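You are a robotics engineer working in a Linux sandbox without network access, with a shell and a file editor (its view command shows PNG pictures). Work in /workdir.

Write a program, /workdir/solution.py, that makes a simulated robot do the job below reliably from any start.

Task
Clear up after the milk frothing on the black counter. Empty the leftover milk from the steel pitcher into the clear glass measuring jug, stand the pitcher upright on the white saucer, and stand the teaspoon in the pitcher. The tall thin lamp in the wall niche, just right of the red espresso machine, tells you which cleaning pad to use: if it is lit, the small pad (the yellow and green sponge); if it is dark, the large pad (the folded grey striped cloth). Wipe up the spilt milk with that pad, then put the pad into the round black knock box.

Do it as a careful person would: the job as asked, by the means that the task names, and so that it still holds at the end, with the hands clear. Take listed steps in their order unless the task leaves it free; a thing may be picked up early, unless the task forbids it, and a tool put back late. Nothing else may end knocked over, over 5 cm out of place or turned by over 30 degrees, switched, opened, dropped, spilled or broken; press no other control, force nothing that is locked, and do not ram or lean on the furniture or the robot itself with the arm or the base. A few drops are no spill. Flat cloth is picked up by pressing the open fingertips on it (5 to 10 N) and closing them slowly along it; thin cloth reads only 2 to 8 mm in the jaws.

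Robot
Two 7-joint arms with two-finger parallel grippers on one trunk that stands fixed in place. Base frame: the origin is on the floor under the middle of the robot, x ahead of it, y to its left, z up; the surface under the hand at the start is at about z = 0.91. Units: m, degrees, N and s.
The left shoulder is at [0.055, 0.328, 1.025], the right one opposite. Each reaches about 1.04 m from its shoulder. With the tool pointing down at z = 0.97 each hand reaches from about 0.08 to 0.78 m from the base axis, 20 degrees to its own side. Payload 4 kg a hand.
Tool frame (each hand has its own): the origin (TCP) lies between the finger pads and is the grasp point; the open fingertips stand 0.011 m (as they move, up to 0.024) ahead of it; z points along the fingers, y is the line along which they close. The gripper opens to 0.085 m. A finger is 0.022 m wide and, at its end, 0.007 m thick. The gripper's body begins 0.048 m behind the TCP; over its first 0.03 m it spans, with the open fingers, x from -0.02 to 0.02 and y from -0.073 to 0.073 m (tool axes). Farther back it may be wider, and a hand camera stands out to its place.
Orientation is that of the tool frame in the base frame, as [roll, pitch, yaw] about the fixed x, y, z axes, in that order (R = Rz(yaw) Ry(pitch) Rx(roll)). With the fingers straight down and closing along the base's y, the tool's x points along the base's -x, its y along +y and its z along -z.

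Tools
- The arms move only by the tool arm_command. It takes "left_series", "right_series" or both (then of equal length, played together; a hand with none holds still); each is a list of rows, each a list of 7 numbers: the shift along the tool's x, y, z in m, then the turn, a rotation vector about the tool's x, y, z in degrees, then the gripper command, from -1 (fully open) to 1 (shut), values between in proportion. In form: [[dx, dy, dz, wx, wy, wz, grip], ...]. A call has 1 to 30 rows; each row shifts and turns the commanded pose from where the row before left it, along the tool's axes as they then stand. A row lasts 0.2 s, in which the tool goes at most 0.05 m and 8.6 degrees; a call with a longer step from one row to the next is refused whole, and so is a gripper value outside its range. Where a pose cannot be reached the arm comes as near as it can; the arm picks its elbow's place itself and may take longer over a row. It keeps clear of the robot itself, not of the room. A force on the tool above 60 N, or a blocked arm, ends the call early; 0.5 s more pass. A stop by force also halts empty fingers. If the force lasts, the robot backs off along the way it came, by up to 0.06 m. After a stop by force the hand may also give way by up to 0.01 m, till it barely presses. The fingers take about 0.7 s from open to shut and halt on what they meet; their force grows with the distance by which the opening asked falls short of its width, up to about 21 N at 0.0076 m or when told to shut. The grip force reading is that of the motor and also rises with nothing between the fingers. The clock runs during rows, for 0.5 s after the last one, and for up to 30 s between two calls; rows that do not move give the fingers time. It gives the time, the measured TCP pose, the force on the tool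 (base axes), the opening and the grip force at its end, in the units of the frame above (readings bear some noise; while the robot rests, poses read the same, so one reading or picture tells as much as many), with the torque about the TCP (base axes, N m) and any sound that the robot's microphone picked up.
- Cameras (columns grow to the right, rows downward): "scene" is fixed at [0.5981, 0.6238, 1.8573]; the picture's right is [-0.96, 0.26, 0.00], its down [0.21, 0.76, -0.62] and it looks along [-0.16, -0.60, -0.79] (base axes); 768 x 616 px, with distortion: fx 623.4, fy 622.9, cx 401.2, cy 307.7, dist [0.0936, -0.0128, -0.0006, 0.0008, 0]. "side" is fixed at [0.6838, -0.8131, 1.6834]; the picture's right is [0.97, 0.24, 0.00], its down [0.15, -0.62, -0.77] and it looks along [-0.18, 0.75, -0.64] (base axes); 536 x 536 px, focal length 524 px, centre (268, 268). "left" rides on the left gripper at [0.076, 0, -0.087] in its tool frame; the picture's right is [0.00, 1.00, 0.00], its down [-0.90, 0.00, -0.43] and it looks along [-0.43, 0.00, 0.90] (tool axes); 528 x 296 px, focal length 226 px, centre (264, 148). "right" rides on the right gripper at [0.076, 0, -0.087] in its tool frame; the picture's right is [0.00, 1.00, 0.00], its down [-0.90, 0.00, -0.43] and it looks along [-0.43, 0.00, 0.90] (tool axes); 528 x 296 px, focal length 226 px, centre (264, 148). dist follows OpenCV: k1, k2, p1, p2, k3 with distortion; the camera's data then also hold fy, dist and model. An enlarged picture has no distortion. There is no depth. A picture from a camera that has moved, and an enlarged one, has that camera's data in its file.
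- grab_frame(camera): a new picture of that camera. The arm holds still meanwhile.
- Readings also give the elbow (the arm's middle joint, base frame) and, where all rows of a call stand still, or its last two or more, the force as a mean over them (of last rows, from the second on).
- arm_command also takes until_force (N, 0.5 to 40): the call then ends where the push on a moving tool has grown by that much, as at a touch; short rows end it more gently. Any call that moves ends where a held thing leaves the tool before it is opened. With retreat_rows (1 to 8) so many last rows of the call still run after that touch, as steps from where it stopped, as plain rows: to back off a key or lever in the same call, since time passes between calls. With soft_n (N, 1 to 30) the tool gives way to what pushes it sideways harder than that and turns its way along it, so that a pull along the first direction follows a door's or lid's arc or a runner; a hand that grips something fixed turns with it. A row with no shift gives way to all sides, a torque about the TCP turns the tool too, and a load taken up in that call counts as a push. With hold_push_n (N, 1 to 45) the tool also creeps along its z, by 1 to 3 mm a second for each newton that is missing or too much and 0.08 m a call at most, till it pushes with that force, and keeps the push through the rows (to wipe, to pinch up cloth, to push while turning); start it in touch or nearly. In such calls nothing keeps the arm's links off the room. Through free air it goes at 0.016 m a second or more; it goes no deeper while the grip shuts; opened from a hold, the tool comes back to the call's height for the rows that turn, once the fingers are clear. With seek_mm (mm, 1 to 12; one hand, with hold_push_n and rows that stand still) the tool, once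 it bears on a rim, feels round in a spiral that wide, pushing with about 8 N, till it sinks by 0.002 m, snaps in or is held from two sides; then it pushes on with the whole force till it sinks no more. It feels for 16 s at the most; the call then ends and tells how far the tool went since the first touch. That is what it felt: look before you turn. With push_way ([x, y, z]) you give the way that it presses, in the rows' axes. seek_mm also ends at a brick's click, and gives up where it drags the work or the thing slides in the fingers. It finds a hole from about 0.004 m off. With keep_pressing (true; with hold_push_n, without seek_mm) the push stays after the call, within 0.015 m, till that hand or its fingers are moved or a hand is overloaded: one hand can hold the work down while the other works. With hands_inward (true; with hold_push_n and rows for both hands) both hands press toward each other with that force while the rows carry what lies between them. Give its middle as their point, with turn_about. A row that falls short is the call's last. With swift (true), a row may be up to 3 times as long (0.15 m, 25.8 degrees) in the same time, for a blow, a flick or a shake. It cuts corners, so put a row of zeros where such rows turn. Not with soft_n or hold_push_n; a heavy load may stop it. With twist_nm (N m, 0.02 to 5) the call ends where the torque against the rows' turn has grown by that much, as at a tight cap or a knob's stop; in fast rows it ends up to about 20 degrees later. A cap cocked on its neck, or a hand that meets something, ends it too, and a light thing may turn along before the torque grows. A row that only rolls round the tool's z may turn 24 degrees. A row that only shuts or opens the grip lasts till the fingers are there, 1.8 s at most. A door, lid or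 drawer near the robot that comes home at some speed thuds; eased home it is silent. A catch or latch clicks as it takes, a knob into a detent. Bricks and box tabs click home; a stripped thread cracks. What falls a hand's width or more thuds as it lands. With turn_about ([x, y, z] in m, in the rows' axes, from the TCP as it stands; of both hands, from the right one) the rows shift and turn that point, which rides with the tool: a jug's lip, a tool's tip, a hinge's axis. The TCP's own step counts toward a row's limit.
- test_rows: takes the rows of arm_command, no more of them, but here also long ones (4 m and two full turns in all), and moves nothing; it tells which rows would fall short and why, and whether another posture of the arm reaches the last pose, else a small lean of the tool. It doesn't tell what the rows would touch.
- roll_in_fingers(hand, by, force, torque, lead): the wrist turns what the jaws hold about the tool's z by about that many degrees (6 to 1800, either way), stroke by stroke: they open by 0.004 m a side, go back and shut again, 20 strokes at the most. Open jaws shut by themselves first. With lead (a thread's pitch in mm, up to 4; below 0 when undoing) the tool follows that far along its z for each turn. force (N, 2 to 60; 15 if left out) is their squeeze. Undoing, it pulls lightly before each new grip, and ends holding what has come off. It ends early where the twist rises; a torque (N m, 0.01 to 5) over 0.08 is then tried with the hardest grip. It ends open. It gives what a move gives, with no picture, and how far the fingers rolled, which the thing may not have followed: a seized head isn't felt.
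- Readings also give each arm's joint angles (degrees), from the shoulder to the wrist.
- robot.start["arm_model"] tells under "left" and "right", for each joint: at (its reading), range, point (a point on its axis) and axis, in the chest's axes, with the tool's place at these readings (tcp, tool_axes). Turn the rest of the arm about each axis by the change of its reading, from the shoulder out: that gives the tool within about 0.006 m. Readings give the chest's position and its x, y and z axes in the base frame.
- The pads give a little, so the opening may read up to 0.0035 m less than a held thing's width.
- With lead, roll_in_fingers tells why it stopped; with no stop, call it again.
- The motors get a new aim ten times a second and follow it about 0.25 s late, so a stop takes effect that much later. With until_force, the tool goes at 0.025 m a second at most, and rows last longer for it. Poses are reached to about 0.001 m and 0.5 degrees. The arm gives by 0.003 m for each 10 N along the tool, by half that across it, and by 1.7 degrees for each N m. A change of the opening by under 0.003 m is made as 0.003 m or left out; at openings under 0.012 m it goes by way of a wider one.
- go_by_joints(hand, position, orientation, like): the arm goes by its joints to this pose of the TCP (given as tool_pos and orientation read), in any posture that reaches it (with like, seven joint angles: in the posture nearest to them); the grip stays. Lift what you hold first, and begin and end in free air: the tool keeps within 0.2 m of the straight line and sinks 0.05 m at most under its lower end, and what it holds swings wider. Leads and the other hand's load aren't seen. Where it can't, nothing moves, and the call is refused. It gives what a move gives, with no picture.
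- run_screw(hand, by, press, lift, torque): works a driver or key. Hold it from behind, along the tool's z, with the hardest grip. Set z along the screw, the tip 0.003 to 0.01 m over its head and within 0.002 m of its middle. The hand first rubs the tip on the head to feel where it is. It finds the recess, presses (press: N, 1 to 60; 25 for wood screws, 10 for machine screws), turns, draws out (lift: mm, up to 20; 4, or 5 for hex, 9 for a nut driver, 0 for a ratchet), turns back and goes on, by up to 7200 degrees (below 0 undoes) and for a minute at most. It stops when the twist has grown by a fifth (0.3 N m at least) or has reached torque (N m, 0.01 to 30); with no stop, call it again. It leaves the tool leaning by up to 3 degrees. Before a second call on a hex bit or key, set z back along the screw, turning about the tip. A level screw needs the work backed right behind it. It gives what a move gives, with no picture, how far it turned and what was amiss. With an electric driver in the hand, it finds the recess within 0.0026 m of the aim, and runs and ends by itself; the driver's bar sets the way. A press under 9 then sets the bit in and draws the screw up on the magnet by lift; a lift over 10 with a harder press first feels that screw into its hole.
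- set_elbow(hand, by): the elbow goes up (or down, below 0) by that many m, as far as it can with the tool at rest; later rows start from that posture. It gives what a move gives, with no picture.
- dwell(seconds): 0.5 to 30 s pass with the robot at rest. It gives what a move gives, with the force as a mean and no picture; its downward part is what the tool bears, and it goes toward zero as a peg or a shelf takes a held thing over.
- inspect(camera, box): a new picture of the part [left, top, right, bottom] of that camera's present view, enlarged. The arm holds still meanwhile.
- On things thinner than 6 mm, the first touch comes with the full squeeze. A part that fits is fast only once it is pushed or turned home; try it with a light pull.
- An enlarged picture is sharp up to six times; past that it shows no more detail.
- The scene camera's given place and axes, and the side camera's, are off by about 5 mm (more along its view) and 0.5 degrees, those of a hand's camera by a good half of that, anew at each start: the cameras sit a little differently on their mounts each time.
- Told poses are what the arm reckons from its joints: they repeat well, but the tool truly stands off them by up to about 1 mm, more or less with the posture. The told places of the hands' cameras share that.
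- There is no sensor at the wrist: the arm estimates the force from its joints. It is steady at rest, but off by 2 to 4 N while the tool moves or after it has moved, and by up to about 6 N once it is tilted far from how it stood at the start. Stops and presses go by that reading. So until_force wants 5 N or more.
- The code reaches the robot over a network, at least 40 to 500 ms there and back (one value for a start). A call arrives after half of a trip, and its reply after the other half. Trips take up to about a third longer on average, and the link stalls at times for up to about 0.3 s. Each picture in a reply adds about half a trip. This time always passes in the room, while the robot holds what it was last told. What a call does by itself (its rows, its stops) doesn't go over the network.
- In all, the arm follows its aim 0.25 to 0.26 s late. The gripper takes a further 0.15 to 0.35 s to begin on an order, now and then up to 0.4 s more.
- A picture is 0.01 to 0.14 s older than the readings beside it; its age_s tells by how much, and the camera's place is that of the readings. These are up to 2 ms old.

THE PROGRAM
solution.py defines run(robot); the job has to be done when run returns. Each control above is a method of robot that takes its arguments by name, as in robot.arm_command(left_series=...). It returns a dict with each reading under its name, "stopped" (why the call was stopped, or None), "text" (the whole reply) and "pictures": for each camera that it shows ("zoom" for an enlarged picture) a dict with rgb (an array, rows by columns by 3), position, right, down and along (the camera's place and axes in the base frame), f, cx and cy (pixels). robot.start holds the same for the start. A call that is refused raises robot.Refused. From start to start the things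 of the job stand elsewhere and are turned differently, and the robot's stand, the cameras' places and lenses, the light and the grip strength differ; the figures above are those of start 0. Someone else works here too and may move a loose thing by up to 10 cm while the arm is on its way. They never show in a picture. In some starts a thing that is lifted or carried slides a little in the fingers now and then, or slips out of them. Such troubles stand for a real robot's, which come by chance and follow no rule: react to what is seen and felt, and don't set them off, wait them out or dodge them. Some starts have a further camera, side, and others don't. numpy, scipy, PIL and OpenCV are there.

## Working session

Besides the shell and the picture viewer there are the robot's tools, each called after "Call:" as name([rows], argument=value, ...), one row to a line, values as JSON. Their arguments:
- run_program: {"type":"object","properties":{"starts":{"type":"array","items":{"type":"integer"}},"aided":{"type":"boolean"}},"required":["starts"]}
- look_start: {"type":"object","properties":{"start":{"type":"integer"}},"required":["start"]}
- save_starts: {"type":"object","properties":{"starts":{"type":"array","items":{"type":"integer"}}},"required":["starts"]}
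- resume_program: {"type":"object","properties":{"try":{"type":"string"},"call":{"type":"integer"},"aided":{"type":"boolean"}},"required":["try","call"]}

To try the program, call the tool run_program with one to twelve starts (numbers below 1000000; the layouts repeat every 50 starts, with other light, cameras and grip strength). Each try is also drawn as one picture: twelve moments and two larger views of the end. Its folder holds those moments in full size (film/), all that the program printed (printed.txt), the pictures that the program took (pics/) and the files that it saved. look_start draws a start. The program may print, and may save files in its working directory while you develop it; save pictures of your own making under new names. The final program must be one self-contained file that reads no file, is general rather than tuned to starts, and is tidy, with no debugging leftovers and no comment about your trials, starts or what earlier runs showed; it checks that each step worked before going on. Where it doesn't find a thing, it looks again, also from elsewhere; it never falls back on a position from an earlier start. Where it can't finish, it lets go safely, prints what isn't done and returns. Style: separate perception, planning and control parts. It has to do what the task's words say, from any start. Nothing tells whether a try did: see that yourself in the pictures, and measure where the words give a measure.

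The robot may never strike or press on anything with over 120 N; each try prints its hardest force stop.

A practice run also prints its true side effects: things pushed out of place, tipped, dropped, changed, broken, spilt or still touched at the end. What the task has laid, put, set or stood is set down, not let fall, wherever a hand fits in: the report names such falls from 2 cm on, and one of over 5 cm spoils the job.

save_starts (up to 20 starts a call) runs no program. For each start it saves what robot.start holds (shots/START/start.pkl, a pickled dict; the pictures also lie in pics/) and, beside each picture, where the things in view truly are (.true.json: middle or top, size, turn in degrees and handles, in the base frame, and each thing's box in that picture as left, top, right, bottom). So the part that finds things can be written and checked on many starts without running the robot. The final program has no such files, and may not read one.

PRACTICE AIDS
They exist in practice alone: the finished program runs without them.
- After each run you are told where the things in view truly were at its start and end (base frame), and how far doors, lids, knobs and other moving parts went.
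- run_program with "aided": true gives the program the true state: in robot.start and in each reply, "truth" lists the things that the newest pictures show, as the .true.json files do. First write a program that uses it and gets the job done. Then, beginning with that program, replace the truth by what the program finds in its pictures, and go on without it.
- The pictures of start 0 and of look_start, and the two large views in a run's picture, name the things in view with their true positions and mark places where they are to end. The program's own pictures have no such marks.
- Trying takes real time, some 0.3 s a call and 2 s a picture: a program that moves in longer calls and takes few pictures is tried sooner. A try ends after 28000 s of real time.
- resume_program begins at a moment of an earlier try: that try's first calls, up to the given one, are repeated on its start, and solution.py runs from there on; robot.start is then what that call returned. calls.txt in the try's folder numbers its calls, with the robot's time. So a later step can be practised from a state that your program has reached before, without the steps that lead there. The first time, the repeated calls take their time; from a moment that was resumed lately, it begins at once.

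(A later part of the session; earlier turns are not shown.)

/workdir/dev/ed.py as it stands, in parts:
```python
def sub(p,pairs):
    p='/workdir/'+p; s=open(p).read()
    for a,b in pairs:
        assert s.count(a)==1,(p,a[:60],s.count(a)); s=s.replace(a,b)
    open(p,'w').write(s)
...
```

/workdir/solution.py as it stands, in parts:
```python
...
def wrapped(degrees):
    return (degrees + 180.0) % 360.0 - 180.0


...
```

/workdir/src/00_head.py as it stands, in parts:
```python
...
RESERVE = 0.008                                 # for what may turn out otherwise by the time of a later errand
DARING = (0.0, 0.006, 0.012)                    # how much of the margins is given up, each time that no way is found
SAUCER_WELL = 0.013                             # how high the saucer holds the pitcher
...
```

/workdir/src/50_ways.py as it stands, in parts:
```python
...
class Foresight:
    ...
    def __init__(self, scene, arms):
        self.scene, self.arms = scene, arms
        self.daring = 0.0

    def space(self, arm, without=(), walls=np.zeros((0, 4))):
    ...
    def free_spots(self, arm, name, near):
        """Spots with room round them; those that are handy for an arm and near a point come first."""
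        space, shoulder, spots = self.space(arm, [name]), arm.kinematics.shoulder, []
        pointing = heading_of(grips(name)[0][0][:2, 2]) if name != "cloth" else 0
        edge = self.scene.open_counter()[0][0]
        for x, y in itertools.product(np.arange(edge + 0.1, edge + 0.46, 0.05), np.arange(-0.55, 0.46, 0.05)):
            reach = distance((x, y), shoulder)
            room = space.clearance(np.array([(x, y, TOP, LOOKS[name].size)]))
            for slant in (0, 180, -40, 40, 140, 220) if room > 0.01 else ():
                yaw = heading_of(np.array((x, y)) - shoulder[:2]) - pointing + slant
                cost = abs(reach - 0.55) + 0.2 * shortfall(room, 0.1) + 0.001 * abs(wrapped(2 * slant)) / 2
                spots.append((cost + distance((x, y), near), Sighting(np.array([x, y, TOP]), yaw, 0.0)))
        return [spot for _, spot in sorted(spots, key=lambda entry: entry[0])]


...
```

Call:
run_program(starts=[62,75,78], aided=true)

```text
start 62: the program ran to its end; ended at 674 s after 373 calls; force stops 0; side effects: none; picture: runs/031_start62/film.png
truly, at the start (base frame, m): milk pitcher middle [0.717, -0.243, 0.958], turned -163.0 degrees; measuring jug middle [0.504, -0.169, 0.966], turned -153.0 degrees; saucer middle [0.55, -0.454, 0.919], turned 130.0 degrees; teaspoon middle [0.335, -0.061, 0.917], turned -71.0 degrees; sponge middle [0.355, 0.258, 0.926]; knock box middle [0.674, 0.302, 0.97], turned 105.0 degrees
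truly, at the end (base frame, m): milk pitcher middle [0.553, -0.471, 0.972], turned 100.0 degrees; measuring jug middle [0.504, -0.169, 0.966], turned -153.0 degrees; saucer middle [0.55, -0.454, 0.919], turned 130.0 degrees; teaspoon middle [0.566, -0.457, 0.994], turned -177.0 degrees; sponge middle [0.681, 0.278, 0.963]; knock box middle [0.674, 0.302, 0.97], turned 105.0 degrees; right steam knob middle [0.661, 0.638, 1.346], turned to -0.0 degrees (shut 0.0, open 120.0); right steam arm middle [0.714, 0.583, 1.205], turned to 0.0 degrees (shut 0.0, open 100.0); wall television button middle [0.757, -0.549, 1.431], slid to -0.0 (shut 0.0, open 0.002); bar cloth middle [0.429, 0.431, 0.913], its own corners [[0.377, 0.475, 0.911], [0.375, 0.469, 0.913], [0.376, 0.468, 0.914], [0.379, 0.472, 0.917]], 28% lying open
truly, parts that move: right steam arm turns from 0 (shut) to 100 (open) degrees: 0 at the start, 0 to 0 on the way, 0 at the end; right steam knob turns from 0 (shut) to 120 (open) degrees: -0 at the start, -0 to -0 on the way, -0 at the end; wall television button slides from 0 (shut) to 2 (open) mm: -0 at the start, -0 to -0 on the way, -0 at the end
stand_spoon: made up: spoon at pitcher
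stand_spoon: made up: spoon at pitcher
bin_pad: made up: sponge at knock box
bin_pad: made up: sponge at knock box
All done.

start 75: the program ran to its end; ended at 508 s after 400 calls; force stops 0; side effects: none; picture: runs/031_start75/film.png
truly, at the start (base frame, m): milk pitcher middle [0.436, -0.356, 0.958], turned 104.0 degrees; measuring jug middle [0.673, 0.149, 0.966], turned 74.0 degrees; saucer middle [0.62, -0.339, 0.919], turned -100.0 degrees; teaspoon middle [0.555, -0.082, 0.917], turned 73.0 degrees; sponge middle [0.511, 0.288, 0.926]; knock box middle [0.698, 0.419, 0.97], turned -123.0 degrees
truly, at the end (base frame, m): milk pitcher middle [0.607, -0.341, 0.972], turned 0.0 degrees; measuring jug middle [0.673, 0.149, 0.966], turned 74.0 degrees; saucer middle [0.62, -0.339, 0.919], turned -99.0 degrees; teaspoon middle [0.639, -0.336, 0.995], turned -156.0 degrees; sponge middle [0.709, 0.44, 0.964]; knock box middle [0.698, 0.419, 0.97], turned -123.0 degrees; right steam knob middle [0.661, 0.638, 1.346], turned to -0.0 degrees (shut 0.0, open 120.0); right steam arm middle [0.714, 0.583, 1.205], turned to 0.0 degrees (shut 0.0, open 100.0); bar cloth middle [0.429, 0.431, 0.913], its own corners [[0.377, 0.475, 0.911], [0.375, 0.469, 0.913], [0.376, 0.468, 0.914], [0.379, 0.472, 0.917]], 28% lying open
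truly, parts that move: right steam arm turns from 0 (shut) to 100 (open) degrees: 0 at the start, 0 to 0 on the way, 0 at the end; right steam knob turns from 0 (shut) to 120 (open) degrees: -0 at the start, -0 to -0 on the way, -0 at the end
stand_spoon: stopped in row 6 (right hand): the held thing left the tool; the commanded pose is now the measured one
stand_spoon: made up: spoon at pitcher
stand_spoon: made up: spoon at pitcher
bin_pad: made up: sponge at knock box
bin_pad: made up: sponge at knock box
All done.

start 78: the program ran to its end; ended at 437 s after 338 calls; force stops 0; side effects: none; picture: runs/031_start78/film.png
truly, at the start (base frame, m): milk pitcher middle [0.374, -0.258, 0.958], turned 9.0 degrees; measuring jug middle [0.687, 0.095, 0.966], turned 72.0 degrees; saucer middle [0.573, -0.405, 0.919], turned -159.0 degrees; teaspoon middle [0.379, -0.122, 0.917], turned 168.0 degrees; sponge middle [0.336, 0.332, 0.926]; knock box middle [0.641, 0.453, 0.97], turned -106.0 degrees
truly, at the end (base frame, m): milk pitcher middle [0.586, -0.404, 0.972], turned -176.0 degrees; measuring jug middle [0.687, 0.095, 0.966], turned 72.0 degrees; saucer middle [0.572, -0.405, 0.919], turned -159.0 degrees; teaspoon middle [0.569, -0.419, 0.993], turned 99.0 degrees; sponge middle [0.646, 0.471, 0.964]; knock box middle [0.641, 0.453, 0.97], turned -106.0 degrees; wall television button middle [0.757, -0.499, 1.431], slid to -0.0 (shut 0.0, open 0.002); right steam knob middle [0.661, 0.688, 1.346], turned to -0.0 degrees (shut 0.0, open 120.0); right steam arm middle [0.714, 0.633, 1.205], turned to 0.0 degrees (shut 0.0, open 100.0); bar cloth middle [0.429, 0.481, 0.913], its own corners [[0.377, 0.525, 0.911], [0.375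, 0.519, 0.913], [0.376, 0.518, 0.914], [0.379, 0.522, 0.917]], 28% lying open
truly, parts that move: right steam arm turns from 0 (shut) to 100 (open) degrees: 0 at the start, 0 to 0 on the way, 0 at the end; right steam knob turns from 0 (shut) to 120 (open) degrees: -0 at the start, -0 to -0 on the way, -0 at the end; wall television button slides from 0 (shut) to 2 (open) mm: -0 at the start, -0 to -0 on the way, -0 at the end
stand_spoon: made up: spoon at pitcher
stand_spoon: made up: spoon at pitcher
bin_pad: made up: sponge at knock box
bin_pad: made up: sponge at knock box
All done.
```

```bash
cd /workdir; python3 - <<'E'
exec(open('dev/ed.py').read())
sub('src/50_ways.py',[("0.001 * abs(wrapped(2 * slant)) / 2","0.0005 * abs(wrapped(2 * slant))"),
("        self.daring = 0.0\n","        self.daring = 0.0                       # how much of the margins round things is given up\n")])
sub('src/00_head.py',[("# how much of the margins is given up, each time that no way is found","# margins given up, by how often no way was found for a step")])
E
dev/build.sh; python3 -m pyflakes solution.py 2>&1 | head; python3 -m py_compile solution.py && echo ok; grep -n -i "truth\|debug\|open(\|pickle\|start [0-9]\|trial\|TODO" solution.py; awk 'length>135' solution.py | wc -l; sed -n 1,45p solution.py; python3 - <<'E'
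import ast,re
s=open('/workdir/solution.py').read(); t=ast.parse(s)
for n in ast.walk(t):
    names=[]
    if isinstance(n,(ast.FunctionDef,ast.ClassDef)): names=[n.name]
    elif isinstance(n,ast.Assign) and n in t.body: names=[x.id for tg in n.targets for x in ast.walk(tg) if isinstance(x,ast.Name)]
    for k in names:
        if len(re.findall(r'\b'+k+r'\b',s))<2: print('unused',k)
E
```

```text
1865 solution.py
python3.13: No module named pyflakes
ok
3
"""Clears up after the milk frothing.

The parts, in order: geometry, perception (pictures, finding things, keeping track of them),
planning (the arms, the choice of motions, the ways to do each step), control, and the job itself.
Lengths are in metres and angles in degrees, except for joint angles, which are in radians.
"""

import copy
import functools
import itertools
from dataclasses import dataclass, replace

import cv2
import numpy as np
from scipy import ndimage
from scipy.spatial.transform import Rotation

# The room
TOP = 0.91                                      # height of the counter
COUNTER = ((0.24, -0.70), (0.88, 0.60))         # about where its corners are, as far as the cameras see it
LOOKOUTS = ((0.55, 0.25, TOP), (0.55, -0.3, TOP))   # where to look for what has not been seen
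LAMP_NICHE = np.array([1.15, 0.66, 1.2])        # about where to look for the lamp
OPEN_COUNTER = ((-0.40, -1.35), (0.15, 0.0))    # the corners of its free part, from the machine's corner
MACHINE_KEEP_OUT = (0.61, 0.53)                 # the arms stay short of this corner till the machine is seen

# The robot
SIDES = ("left", "right")
FULL_OPENING = 0.085
HAND_CAMERA = (0.076, 0, -0.087)                # in the tool's axes
JOINT_MARGIN = 5                                # degrees kept from the ends of the joints
WRIST_SPAN = (0.26, 0.728)                      # least and greatest distance from shoulder to wrist
TRUNK = [(-0.05, 0, 0.055, 2.0), (0.055, 0.328, 0.06, 1.08), (0.055, -0.328, 0.06, 1.08)]   # x, y, radius, top
MAX_ROWS = 30
BRISK, GENTLE, CREEP = (0.045, 8), (0.02, 4), (0.004, 2)    # metres and degrees in a row

# The job
ATTEMPTS = 8                                    # at each step
RESERVE = 0.008                                 # for what may turn out otherwise by the time of a later errand
DARING = (0.0, 0.006, 0.012)                    # margins given up, by how often no way was found for a step
SAUCER_WELL = 0.013                             # how high the saucer holds the pitcher
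POUR_TILTS = np.arange(0, 121, 10)
SKIM = 0.008                                    # how high a thing hangs just before it is set down


# ---------------------------------------------------------------- geometry
```

Call:
run_program(starts=[40,41,42,43,44,45,46,47,48,49])

```text
start 40: the program ran to its end; ended at 319 s after 210 calls; force stops 0; side effects: none; picture: runs/032_start40/film.png
truly, at the start (base frame, m): milk pitcher middle [0.478, -0.38, 0.958], turned 156.0 degrees; measuring jug middle [0.685, 0.044, 0.966], turned -153.0 degrees; saucer middle [0.585, -0.219, 0.919], turned -160.0 degrees; teaspoon middle [0.459, -0.053, 0.917], turned 165.0 degrees; sponge middle [0.637, 0.416, 0.926]; knock box middle [0.817, 0.274, 0.97], turned -27.0 degrees
truly, at the end (base frame, m): milk pitcher middle [0.576, -0.231, 0.972], turned 45.0 degrees; measuring jug middle [0.685, 0.044, 0.966], turned -153.0 degrees; saucer middle [0.585, -0.219, 0.919], turned -161.0 degrees; teaspoon middle [0.594, -0.231, 0.993], turned 120.0 degrees; sponge middle [0.839, 0.263, 0.963]; knock box middle [0.817, 0.274, 0.97], turned -27.0 degrees; right steam knob middle [0.711, 0.638, 1.346], turned to -0.0 degrees (shut 0.0, open 120.0); bar cloth middle [0.479, 0.431, 0.913], its own corners [[0.427, 0.475, 0.911], [0.425, 0.469, 0.913], [0.426, 0.468, 0.914], [0.429, 0.472, 0.917]], 28% lying open; right steam arm middle [0.764, 0.583, 1.205], turned to 0.0 degrees (shut 0.0, open 100.0)
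truly, parts that move: right steam arm turns from 0 (shut) to 100 (open) degrees: 0 at the start, 0 to 0 on the way, 0 at the end; right steam knob turns from 0 (shut) to 120 (open) degrees: -0 at the start, -0 to -0 on the way, -0 at the end
All done.

start 41: the program ran to its end; ended at 349 s after 206 calls; force stops 0; side effects: none; picture: runs/032_start41/film.png
truly, at the start (base frame, m): milk pitcher middle [0.686, -0.299, 0.958], turned 150.0 degrees; measuring jug middle [0.738, 0.113, 0.966], turned -97.0 degrees; saucer middle [0.709, -0.517, 0.919], turned -162.0 degrees; teaspoon middle [0.368, -0.296, 0.917], turned -94.0 degrees; sponge middle [0.609, 0.273, 0.926]; knock box middle [0.786, 0.328, 0.97], turned 54.0 degrees
truly, at the end (base frame, m): milk pitcher middle [0.696, -0.522, 0.972], turned 15.0 degrees; measuring jug middle [0.738, 0.113, 0.966], turned -97.0 degrees; saucer middle [0.709, -0.517, 0.919], turned -163.0 degrees; teaspoon middle [0.724, -0.51, 0.993], turned -163.0 degrees; sponge middle [0.761, 0.301, 0.963]; knock box middle [0.784, 0.328, 0.97], turned 54.0 degrees; right steam knob middle [0.711, 0.638, 1.346], turned to -0.0 degrees (shut 0.0, open 120.0); bar cloth middle [0.479, 0.431, 0.913], its own corners [[0.427, 0.475, 0.911], [0.425, 0.469, 0.913], [0.426, 0.468, 0.914], [0.429, 0.472, 0.917]], 28% lying open; right steam arm middle [0.764, 0.583, 1.205], turned to 0.0 degrees (shut 0.0, open 100.0)
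truly, parts that move: right steam arm turns from 0 (shut) to 100 (open) degrees: 0 at the start, 0 to 0 on the way, 0 at the end; right steam knob turns from 0 (shut) to 120 (open) degrees: -0 at the start, -0 to -0 on the way, -0 at the end; wall television button slides from 0 (shut) to 2 (open) mm: -0 at the start, -0 to -0 on the way, -0 at the end
All done.

start 42: the program ran to its end; ended at 377 s after 252 calls; force stops 0; side effects: none; picture: runs/032_start42/film.png
truly, at the start (base frame, m): milk pitcher middle [0.511, -0.309, 0.958], turned 95.0 degrees; measuring jug middle [0.779, 0.116, 0.966], turned 171.0 degrees; saucer middle [0.7, -0.068, 0.919], turned 12.0 degrees; teaspoon middle [0.519, -0.155, 0.917], turned -105.0 degrees; sponge middle [0.376, 0.109, 0.926]; knock box middle [0.723, 0.472, 0.97], turned 125.0 degrees
truly, at the end (base frame, m): milk pitcher middle [0.706, -0.057, 0.972], turned -106.0 degrees; measuring jug middle [0.779, 0.116, 0.966], turned 171.0 degrees; saucer middle [0.7, -0.068, 0.919], turned 11.0 degrees; teaspoon middle [0.7, -0.058, 0.993], turned -56.0 degrees; sponge middle [0.708, 0.493, 0.963]; knock box middle [0.723, 0.472, 0.97], turned 125.0 degrees; right steam knob middle [0.711, 0.638, 1.346], turned to -0.0 degrees (shut 0.0, open 120.0); bar cloth middle [0.479, 0.431, 0.913], its own corners [[0.427, 0.475, 0.911], [0.425, 0.469, 0.913], [0.426, 0.468, 0.914], [0.429, 0.472, 0.917]], 28% lying open; right steam arm middle [0.764, 0.583, 1.205], turned to 0.0 degrees (shut 0.0, open 100.0)
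truly, parts that move: right steam arm turns from 0 (shut) to 100 (open) degrees: 0 at the start, 0 to 0 on the way, 0 at the end; right steam knob turns from 0 (shut) to 120 (open) degrees: -0 at the start, -0 to -0 on the way, -0 at the end
stand_spoon: stopped in row 5 (right hand): the held thing left the tool; the commanded pose is now the measured one
All done.

start 43: the program ran to its end; ended at 336 s after 216 calls; force stops 0; side effects: none; picture: runs/032_start43/film.png
truly, at the start (base frame, m): milk pitcher middle [0.499, -0.031, 0.958], turned 69.0 degrees; measuring jug middle [0.695, -0.033, 0.966], turned 152.0 degrees; saucer middle [0.723, -0.455, 0.919], turned 121.0 degrees; teaspoon middle [0.355, -0.312, 0.917], turned -147.0 degrees; sponge middle [0.583, 0.42, 0.926]; knock box middle [0.681, 0.25, 0.97], turned -60.0 degrees
truly, at the end (base frame, m): milk pitcher middle [0.712, -0.459, 0.972], turned 14.0 degrees; measuring jug middle [0.695, -0.033, 0.966], turned 152.0 degrees; saucer middle [0.723, -0.455, 0.919], turned 121.0 degrees; teaspoon middle [0.738, -0.465, 0.993], turned 138.0 degrees; sponge middle [0.691, 0.228, 0.963]; knock box middle [0.676, 0.25, 0.97], turned -63.0 degrees; wall television button middle [0.757, -0.499, 1.431], slid to -0.0 (shut 0.0, open 0.002); right steam arm middle [0.714, 0.633, 1.205], turned to 0.0 degrees (shut 0.0, open 100.0); bar cloth middle [0.429, 0.481, 0.913], its own corners [[0.377, 0.525, 0.911], [0.375, 0.519, 0.913], [0.376, 0.518, 0.914], [0.379, 0.522, 0.917]], 28% lying open
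truly, parts that move: right steam arm turns from 0 (shut) to 100 (open) degrees: 0 at the start, 0 to 0 on the way, 0 at the end; wall television button slides from 0 (shut) to 2 (open) mm: -0 at the start, -0 to -0 on the way, -0 at the end
All done.

start 44: the program ran to its end; ended at 375 s after 220 calls; force stops 0; side effects: none; picture: runs/032_start44/film.png
truly, at the start (base frame, m): milk pitcher middle [0.445, -0.472, 0.958], turned 60.0 degrees; measuring jug middle [0.709, -0.023, 0.966], turned 139.0 degrees; saucer middle [0.644, -0.461, 0.919], turned 28.0 degrees; teaspoon middle [0.389, -0.131, 0.917], turned 55.0 degrees; sponge middle [0.438, 0.18, 0.926]; knock box middle [0.74, 0.32, 0.97], turned -125.0 degrees; bar cloth middle [0.479, 0.381, 0.913], its own corners [[0.427, 0.425, 0.911], [0.425, 0.419, 0.913], [0.426, 0.418, 0.914], [0.429, 0.422, 0.917]], 28% lying open; right steam arm middle [0.764, 0.533, 1.205], turned to 0.0 degrees (shut 0.0, open 100.0)
truly, at the end (base frame, m): milk pitcher middle [0.634, -0.469, 0.972], turned 15.0 degrees; measuring jug middle [0.709, -0.023, 0.966], turned 139.0 degrees; saucer middle [0.644, -0.461, 0.919], turned 29.0 degrees; teaspoon middle [0.651, -0.477, 0.993], turned 102.0 degrees; sponge middle [0.755, 0.339, 0.963]; knock box middle [0.74, 0.32, 0.97], turned -125.0 degrees; right steam knob middle [0.711, 0.588, 1.346], turned to -0.0 degrees (shut 0.0, open 120.0); right steam arm middle [0.764, 0.533, 1.205], turned to 0.0 degrees (shut 0.0, open 100.0); bar cloth middle [0.479, 0.381, 0.913], its own corners [[0.427, 0.425, 0.911], [0.425, 0.419, 0.913], [0.426, 0.418, 0.914], [0.429, 0.422, 0.917]], 28% lying open
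truly, parts that move: right steam arm turns from 0 (shut) to 100 (open) degrees: 0 at the start, 0 to 0 on the way, 0 at the end; right steam knob turns from 0 (shut) to 120 (open) degrees: -0 at the start, -0 to -0 on the way, -0 at the end; wall television button slides from 0 (shut) to 2 (open) mm: -0 at the start, -0 to -0 on the way, -0 at the end
All done.

start 45: the program ran to its end; ended at 488 s after 239 calls; force stops 0; side effects: none; picture: runs/032_start45/film.png
truly, at the start (base frame, m): milk pitcher middle [0.473, -0.368, 0.958], turned -97.0 degrees; measuring jug middle [0.574, -0.038, 0.966], turned -57.0 degrees; saucer middle [0.605, -0.423, 0.919], turned 95.0 degrees; teaspoon middle [0.546, -0.218, 0.917], turned -90.0 degrees; sponge middle [0.366, 0.438, 0.926]; knock box middle [0.669, 0.206, 0.97], turned -107.0 degrees; bar cloth middle [0.479, 0.481, 0.913], its own corners [[0.427, 0.525, 0.911], [0.425, 0.519, 0.913], [0.426, 0.518, 0.914], [0.429, 0.522, 0.917]], 28% lying open
truly, at the end (base frame, m): milk pitcher middle [0.619, -0.416, 0.972], turned -140.0 degrees; measuring jug middle [0.574, -0.038, 0.966], turned -57.0 degrees; saucer middle [0.605, -0.423, 0.919], turned 95.0 degrees; teaspoon middle [0.618, -0.417, 0.993], turned -131.0 degrees; sponge middle [0.674, 0.23, 0.963]; knock box middle [0.669, 0.206, 0.97], turned -107.0 degrees; bar cloth middle [0.479, 0.481, 0.913], its own corners [[0.427, 0.525, 0.911], [0.425, 0.519, 0.913], [0.426, 0.518, 0.914], [0.429, 0.522, 0.917]], 28% lying open; wall television button middle [0.807, -0.499, 1.431], slid to -0.0 (shut 0.0, open 0.002)
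truly, parts that move: wall television button slides from 0 (shut) to 2 (open) mm: -0 at the start, -0 to -0 on the way, -0 at the end; right steam knob turns from 0 (shut) to 120 (open) degrees: -0 at the start, -0 to -0 on the way, -0 at the end; right steam arm turns from 0 (shut) to 100 (open) degrees: 0 at the start, 0 to 0 on the way, 0 at the end
stand_spoon: the spoon is not in the fingers
All done.

start 46: the program ran to its end; ended at 280 s after 213 calls; force stops 0; side effects: none; picture: runs/032_start46/film.png
truly, at the start (base frame, m): milk pitcher middle [0.516, -0.22, 0.958], turned 17.0 degrees; measuring jug middle [0.744, -0.018, 0.966], turned -119.0 degrees; saucer middle [0.723, -0.233, 0.919], turned 24.0 degrees; teaspoon middle [0.317, -0.332, 0.917], turned -61.0 degrees; sponge middle [0.372, 0.233, 0.926]; knock box middle [0.647, 0.187, 0.97], turned 9.0 degrees; bar cloth middle [0.429, 0.431, 0.913], its own corners [[0.377, 0.475, 0.911], [0.375, 0.469, 0.913], [0.376, 0.468, 0.914], [0.379, 0.472, 0.917]], 28% lying open; right steam arm middle [0.714, 0.583, 1.205], turned to 0.0 degrees (shut 0.0, open 100.0)
truly, at the end (base frame, m): milk pitcher middle [0.725, -0.219, 0.972], turned -88.0 degrees; measuring jug middle [0.744, -0.018, 0.966], turned -119.0 degrees; saucer middle [0.722, -0.234, 0.919], turned 26.0 degrees; teaspoon middle [0.739, -0.233, 0.993], turned -152.0 degrees; sponge middle [0.67, 0.188, 0.964]; knock box middle [0.647, 0.187, 0.97], turned 9.0 degrees; right steam arm middle [0.714, 0.583, 1.205], turned to 0.0 degrees (shut 0.0, open 100.0); wall television button middle [0.757, -0.549, 1.431], slid to -0.0 (shut 0.0, open 0.002); bar cloth middle [0.429, 0.431, 0.913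], its own corners [[0.377, 0.475, 0.911], [0.375, 0.469, 0.913], [0.376, 0.468, 0.914], [0.379, 0.472, 0.917]], 28% lying open
truly, parts that move: right steam arm turns from 0 (shut) to 100 (open) degrees: 0 at the start, 0 to 0 on the way, 0 at the end; wall television button slides from 0 (shut) to 2 (open) mm: -0 at the start, -0 to -0 on the way, -0 at the end
All done.

start 47: the program ran to its end; ended at 324 s after 215 calls; force stops 0; side effects: none; picture: runs/032_start47/film.png
truly, at the start (base frame, m): milk pitcher middle [0.424, -0.447, 0.958], turned 168.0 degrees; measuring jug middle [0.76, -0.01, 0.966], turned 80.0 degrees; saucer middle [0.623, -0.216, 0.919], turned -62.0 degrees; teaspoon middle [0.533, 0.0, 0.917], turned -85.0 degrees; sponge middle [0.387, 0.286, 0.926]; knock box middle [0.726, 0.456, 0.97], turned -26.0 degrees; bar cloth middle [0.429, 0.431, 0.913], its own corners [[0.377, 0.475, 0.911], [0.375, 0.469, 0.913], [0.376, 0.468, 0.914], [0.379, 0.472, 0.917]], 28% lying open; right steam arm middle [0.714, 0.583, 1.205], turned to 0.0 degrees (shut 0.0, open 100.0)
truly, at the end (base frame, m): milk pitcher middle [0.615, -0.23, 0.972], turned 44.0 degrees; measuring jug middle [0.76, -0.01, 0.966], turned 80.0 degrees; saucer middle [0.623, -0.216, 0.919], turned -61.0 degrees; teaspoon middle [0.629, -0.203, 0.994], turned -99.0 degrees; sponge middle [0.752, 0.45, 0.963]; knock box middle [0.726, 0.456, 0.97], turned -26.0 degrees; right steam knob middle [0.661, 0.638, 1.346], turned to -0.0 degrees (shut 0.0, open 120.0); right steam arm middle [0.714, 0.583, 1.205], turned to 0.0 degrees (shut 0.0, open 100.0); wall television button middle [0.757, -0.549, 1.431], slid to -0.0 (shut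 0.0, open 0.002); bar cloth middle [0.429, 0.431, 0.913], its own corners [[0.377, 0.475, 0.911], [0.375, 0.469, 0.913], [0.376, 0.468, 0.914], [0.379, 0.472, 0.917]], 28% lying open
truly, parts that move: right steam arm turns from 0 (shut) to 100 (open) degrees: 0 at the start, 0 to 0 on the way, 0 at the end; right steam knob turns from 0 (shut) to 120 (open) degrees: -0 at the start, -0 to -0 on the way, -0 at the end; wall television button slides from 0 (shut) to 2 (open) mm: -0 at the start, -0 to -0 on the way, -0 at the end
All done.

start 48: the program ran to its end; ended at 292 s after 200 calls; force stops 0; side effects: none; picture: runs/032_start48/film.png
truly, at the start (base frame, m): milk pitcher middle [0.631, -0.179, 0.958], turned -75.0 degrees; measuring jug middle [0.615, 0.041, 0.966], turned -43.0 degrees; saucer middle [0.525, -0.415, 0.919], turned -136.0 degrees; teaspoon middle [0.347, -0.273, 0.917], turned -118.0 degrees; sponge middle [0.425, 0.212, 0.926]; knock box middle [0.715, 0.254, 0.97], turned -111.0 degrees
truly, at the end (base frame, m): milk pitcher middle [0.538, -0.417, 0.972], turned 179.0 degrees; measuring jug middle [0.615, 0.041, 0.966], turned -43.0 degrees; saucer middle [0.525, -0.415, 0.919], turned -136.0 degrees; teaspoon middle [0.534, -0.404, 0.994], turned -142.0 degrees; sponge middle [0.734, 0.274, 0.963]; knock box middle [0.715, 0.254, 0.97], turned -111.0 degrees; right steam arm middle [0.714, 0.533, 1.205], turned to 0.0 degrees (shut 0.0, open 100.0); bar cloth middle [0.429, 0.381, 0.913], its own corners [[0.377, 0.425, 0.911], [0.375, 0.419, 0.913], [0.376, 0.418, 0.914], [0.379, 0.422, 0.917]], 28% lying open; wall television button middle [0.757, -0.599, 1.431], slid to -0.0 (shut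 0.0, open 0.002)
truly, parts that move: right steam arm turns from 0 (shut) to 100 (open) degrees: 0 at the start, 0 to 0 on the way, 0 at the end; wall television button slides from 0 (shut) to 2 (open) mm: -0 at the start, -0 to -0 on the way, -0 at the end
All done.

start 49: the program ran to its end; ended at 302 s after 203 calls; force stops 0; side effects: none; picture: runs/032_start49/film.png
truly, at the start (base frame, m): milk pitcher middle [0.587, -0.104, 0.958], turned 139.0 degrees; measuring jug middle [0.638, 0.084, 0.966], turned -97.0 degrees; saucer middle [0.645, -0.516, 0.919], turned 141.0 degrees; teaspoon middle [0.386, -0.129, 0.917], turned 21.0 degrees; sponge middle [0.508, 0.264, 0.926]; knock box middle [0.736, 0.293, 0.97], turned 150.0 degrees
truly, at the end (base frame, m): milk pitcher middle [0.633, -0.522, 0.972], turned 15.0 degrees; measuring jug middle [0.638, 0.084, 0.966], turned -97.0 degrees; saucer middle [0.645, -0.516, 0.919], turned 141.0 degrees; teaspoon middle [0.665, -0.52, 0.995], turned -178.0 degrees; sponge middle [0.756, 0.283, 0.964]; knock box middle [0.736, 0.293, 0.97], turned 150.0 degrees; right steam knob middle [0.661, 0.638, 1.346], turned to -0.0 degrees (shut 0.0, open 120.0); right steam arm middle [0.714, 0.583, 1.205], turned to 0.0 degrees (shut 0.0, open 100.0); wall television button middle [0.757, -0.549, 1.431], slid to -0.0 (shut 0.0, open 0.002); bar cloth middle [0.429, 0.431, 0.913], its own corners [[0.377, 0.475, 0.911], [0.375, 0.469, 0.913], [0.376, 0.468, 0.914], [0.379, 0.472, 0.917]], 28% lying open
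truly, parts that move: right steam arm turns from 0 (shut) to 100 (open) degrees: 0 at the start, 0 to 0 on the way, 0 at the end; right steam knob turns from 0 (shut) to 120 (open) degrees: -0 at the start, -0 to -0 on the way, -0 at the end; wall television button slides from 0 (shut) to 2 (open) mm: -0 at the start, -0 to -0 on the way, -0 at the end
All done.
```

```bash
cd /workdir; cp solution.py /tmp/solution_032.py; ls runs/032_start40 runs/032_start40/film; ls runs/032_start40/pics | head -20; head -20 runs/032_start40/calls.txt | cut -c1-200; python3 - <<'E'
import cv2,glob,sys,numpy as np
sys.path.insert(0,'dev'); from mont import mont
ims=[]
for s in range(40,50):
    im=cv2.imread(f'runs/032_start{s}/film.png')[600:]; cv2.putText(im,str(s),(5,30),0,1,(0,255,255),2); ims.append(im)
cv2.imwrite('dev/m.png',np.vstack(ims[:4])); cv2.imwrite('dev/m2.png',np.vstack(ims[4:7])); cv2.imwrite('dev/m3.png',np.vstack(ims[7:]))
E
```

```text
runs/032_start40:
calls.txt
film
film.png
pics
printed.txt
solution.py

runs/032_start40/film:
00_0s.png
01_29s.png
02_45s.png
03_79s.png
04_106s.png
05_124s.png
06_151s.png
07_182s.png
08_214s.png
09_254s.png
10_294s.png
11_319s.png
000_left.json
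000_left.png
000_right.json
000_right.png
000_scene.json
000_scene.png
000_side.json
000_side.png
002_left.json
002_left.png
003_zoom.json
003_zoom.png
010_scene.json
010_scene.png
011_right.json
011_right.png
012_left.json
012_left.png
013_side.json
013_side.png
1 2.8 s go_by_joints
2 3.0 s grab_frame
3 3.3 s inspect
4 6.2 s go_by_joints
5 9.0 s go_by_joints
6 12.5 s go_by_joints
7 16.1 s go_by_joints
8 16.3 s grab_frame
9 16.7 s grab_frame
10 17.0 s grab_frame
11 17.3 s grab_frame
12 28.8 s grab_frame
13 29.1 s grab_frame
14 29.5 s grab_frame
15 29.8 s grab_frame
16 34.6 s go_by_joints
17 37.9 s go_by_joints
18 38.1 s grab_frame
19 38.4 s grab_frame
20 38.7 s grab_frame
```

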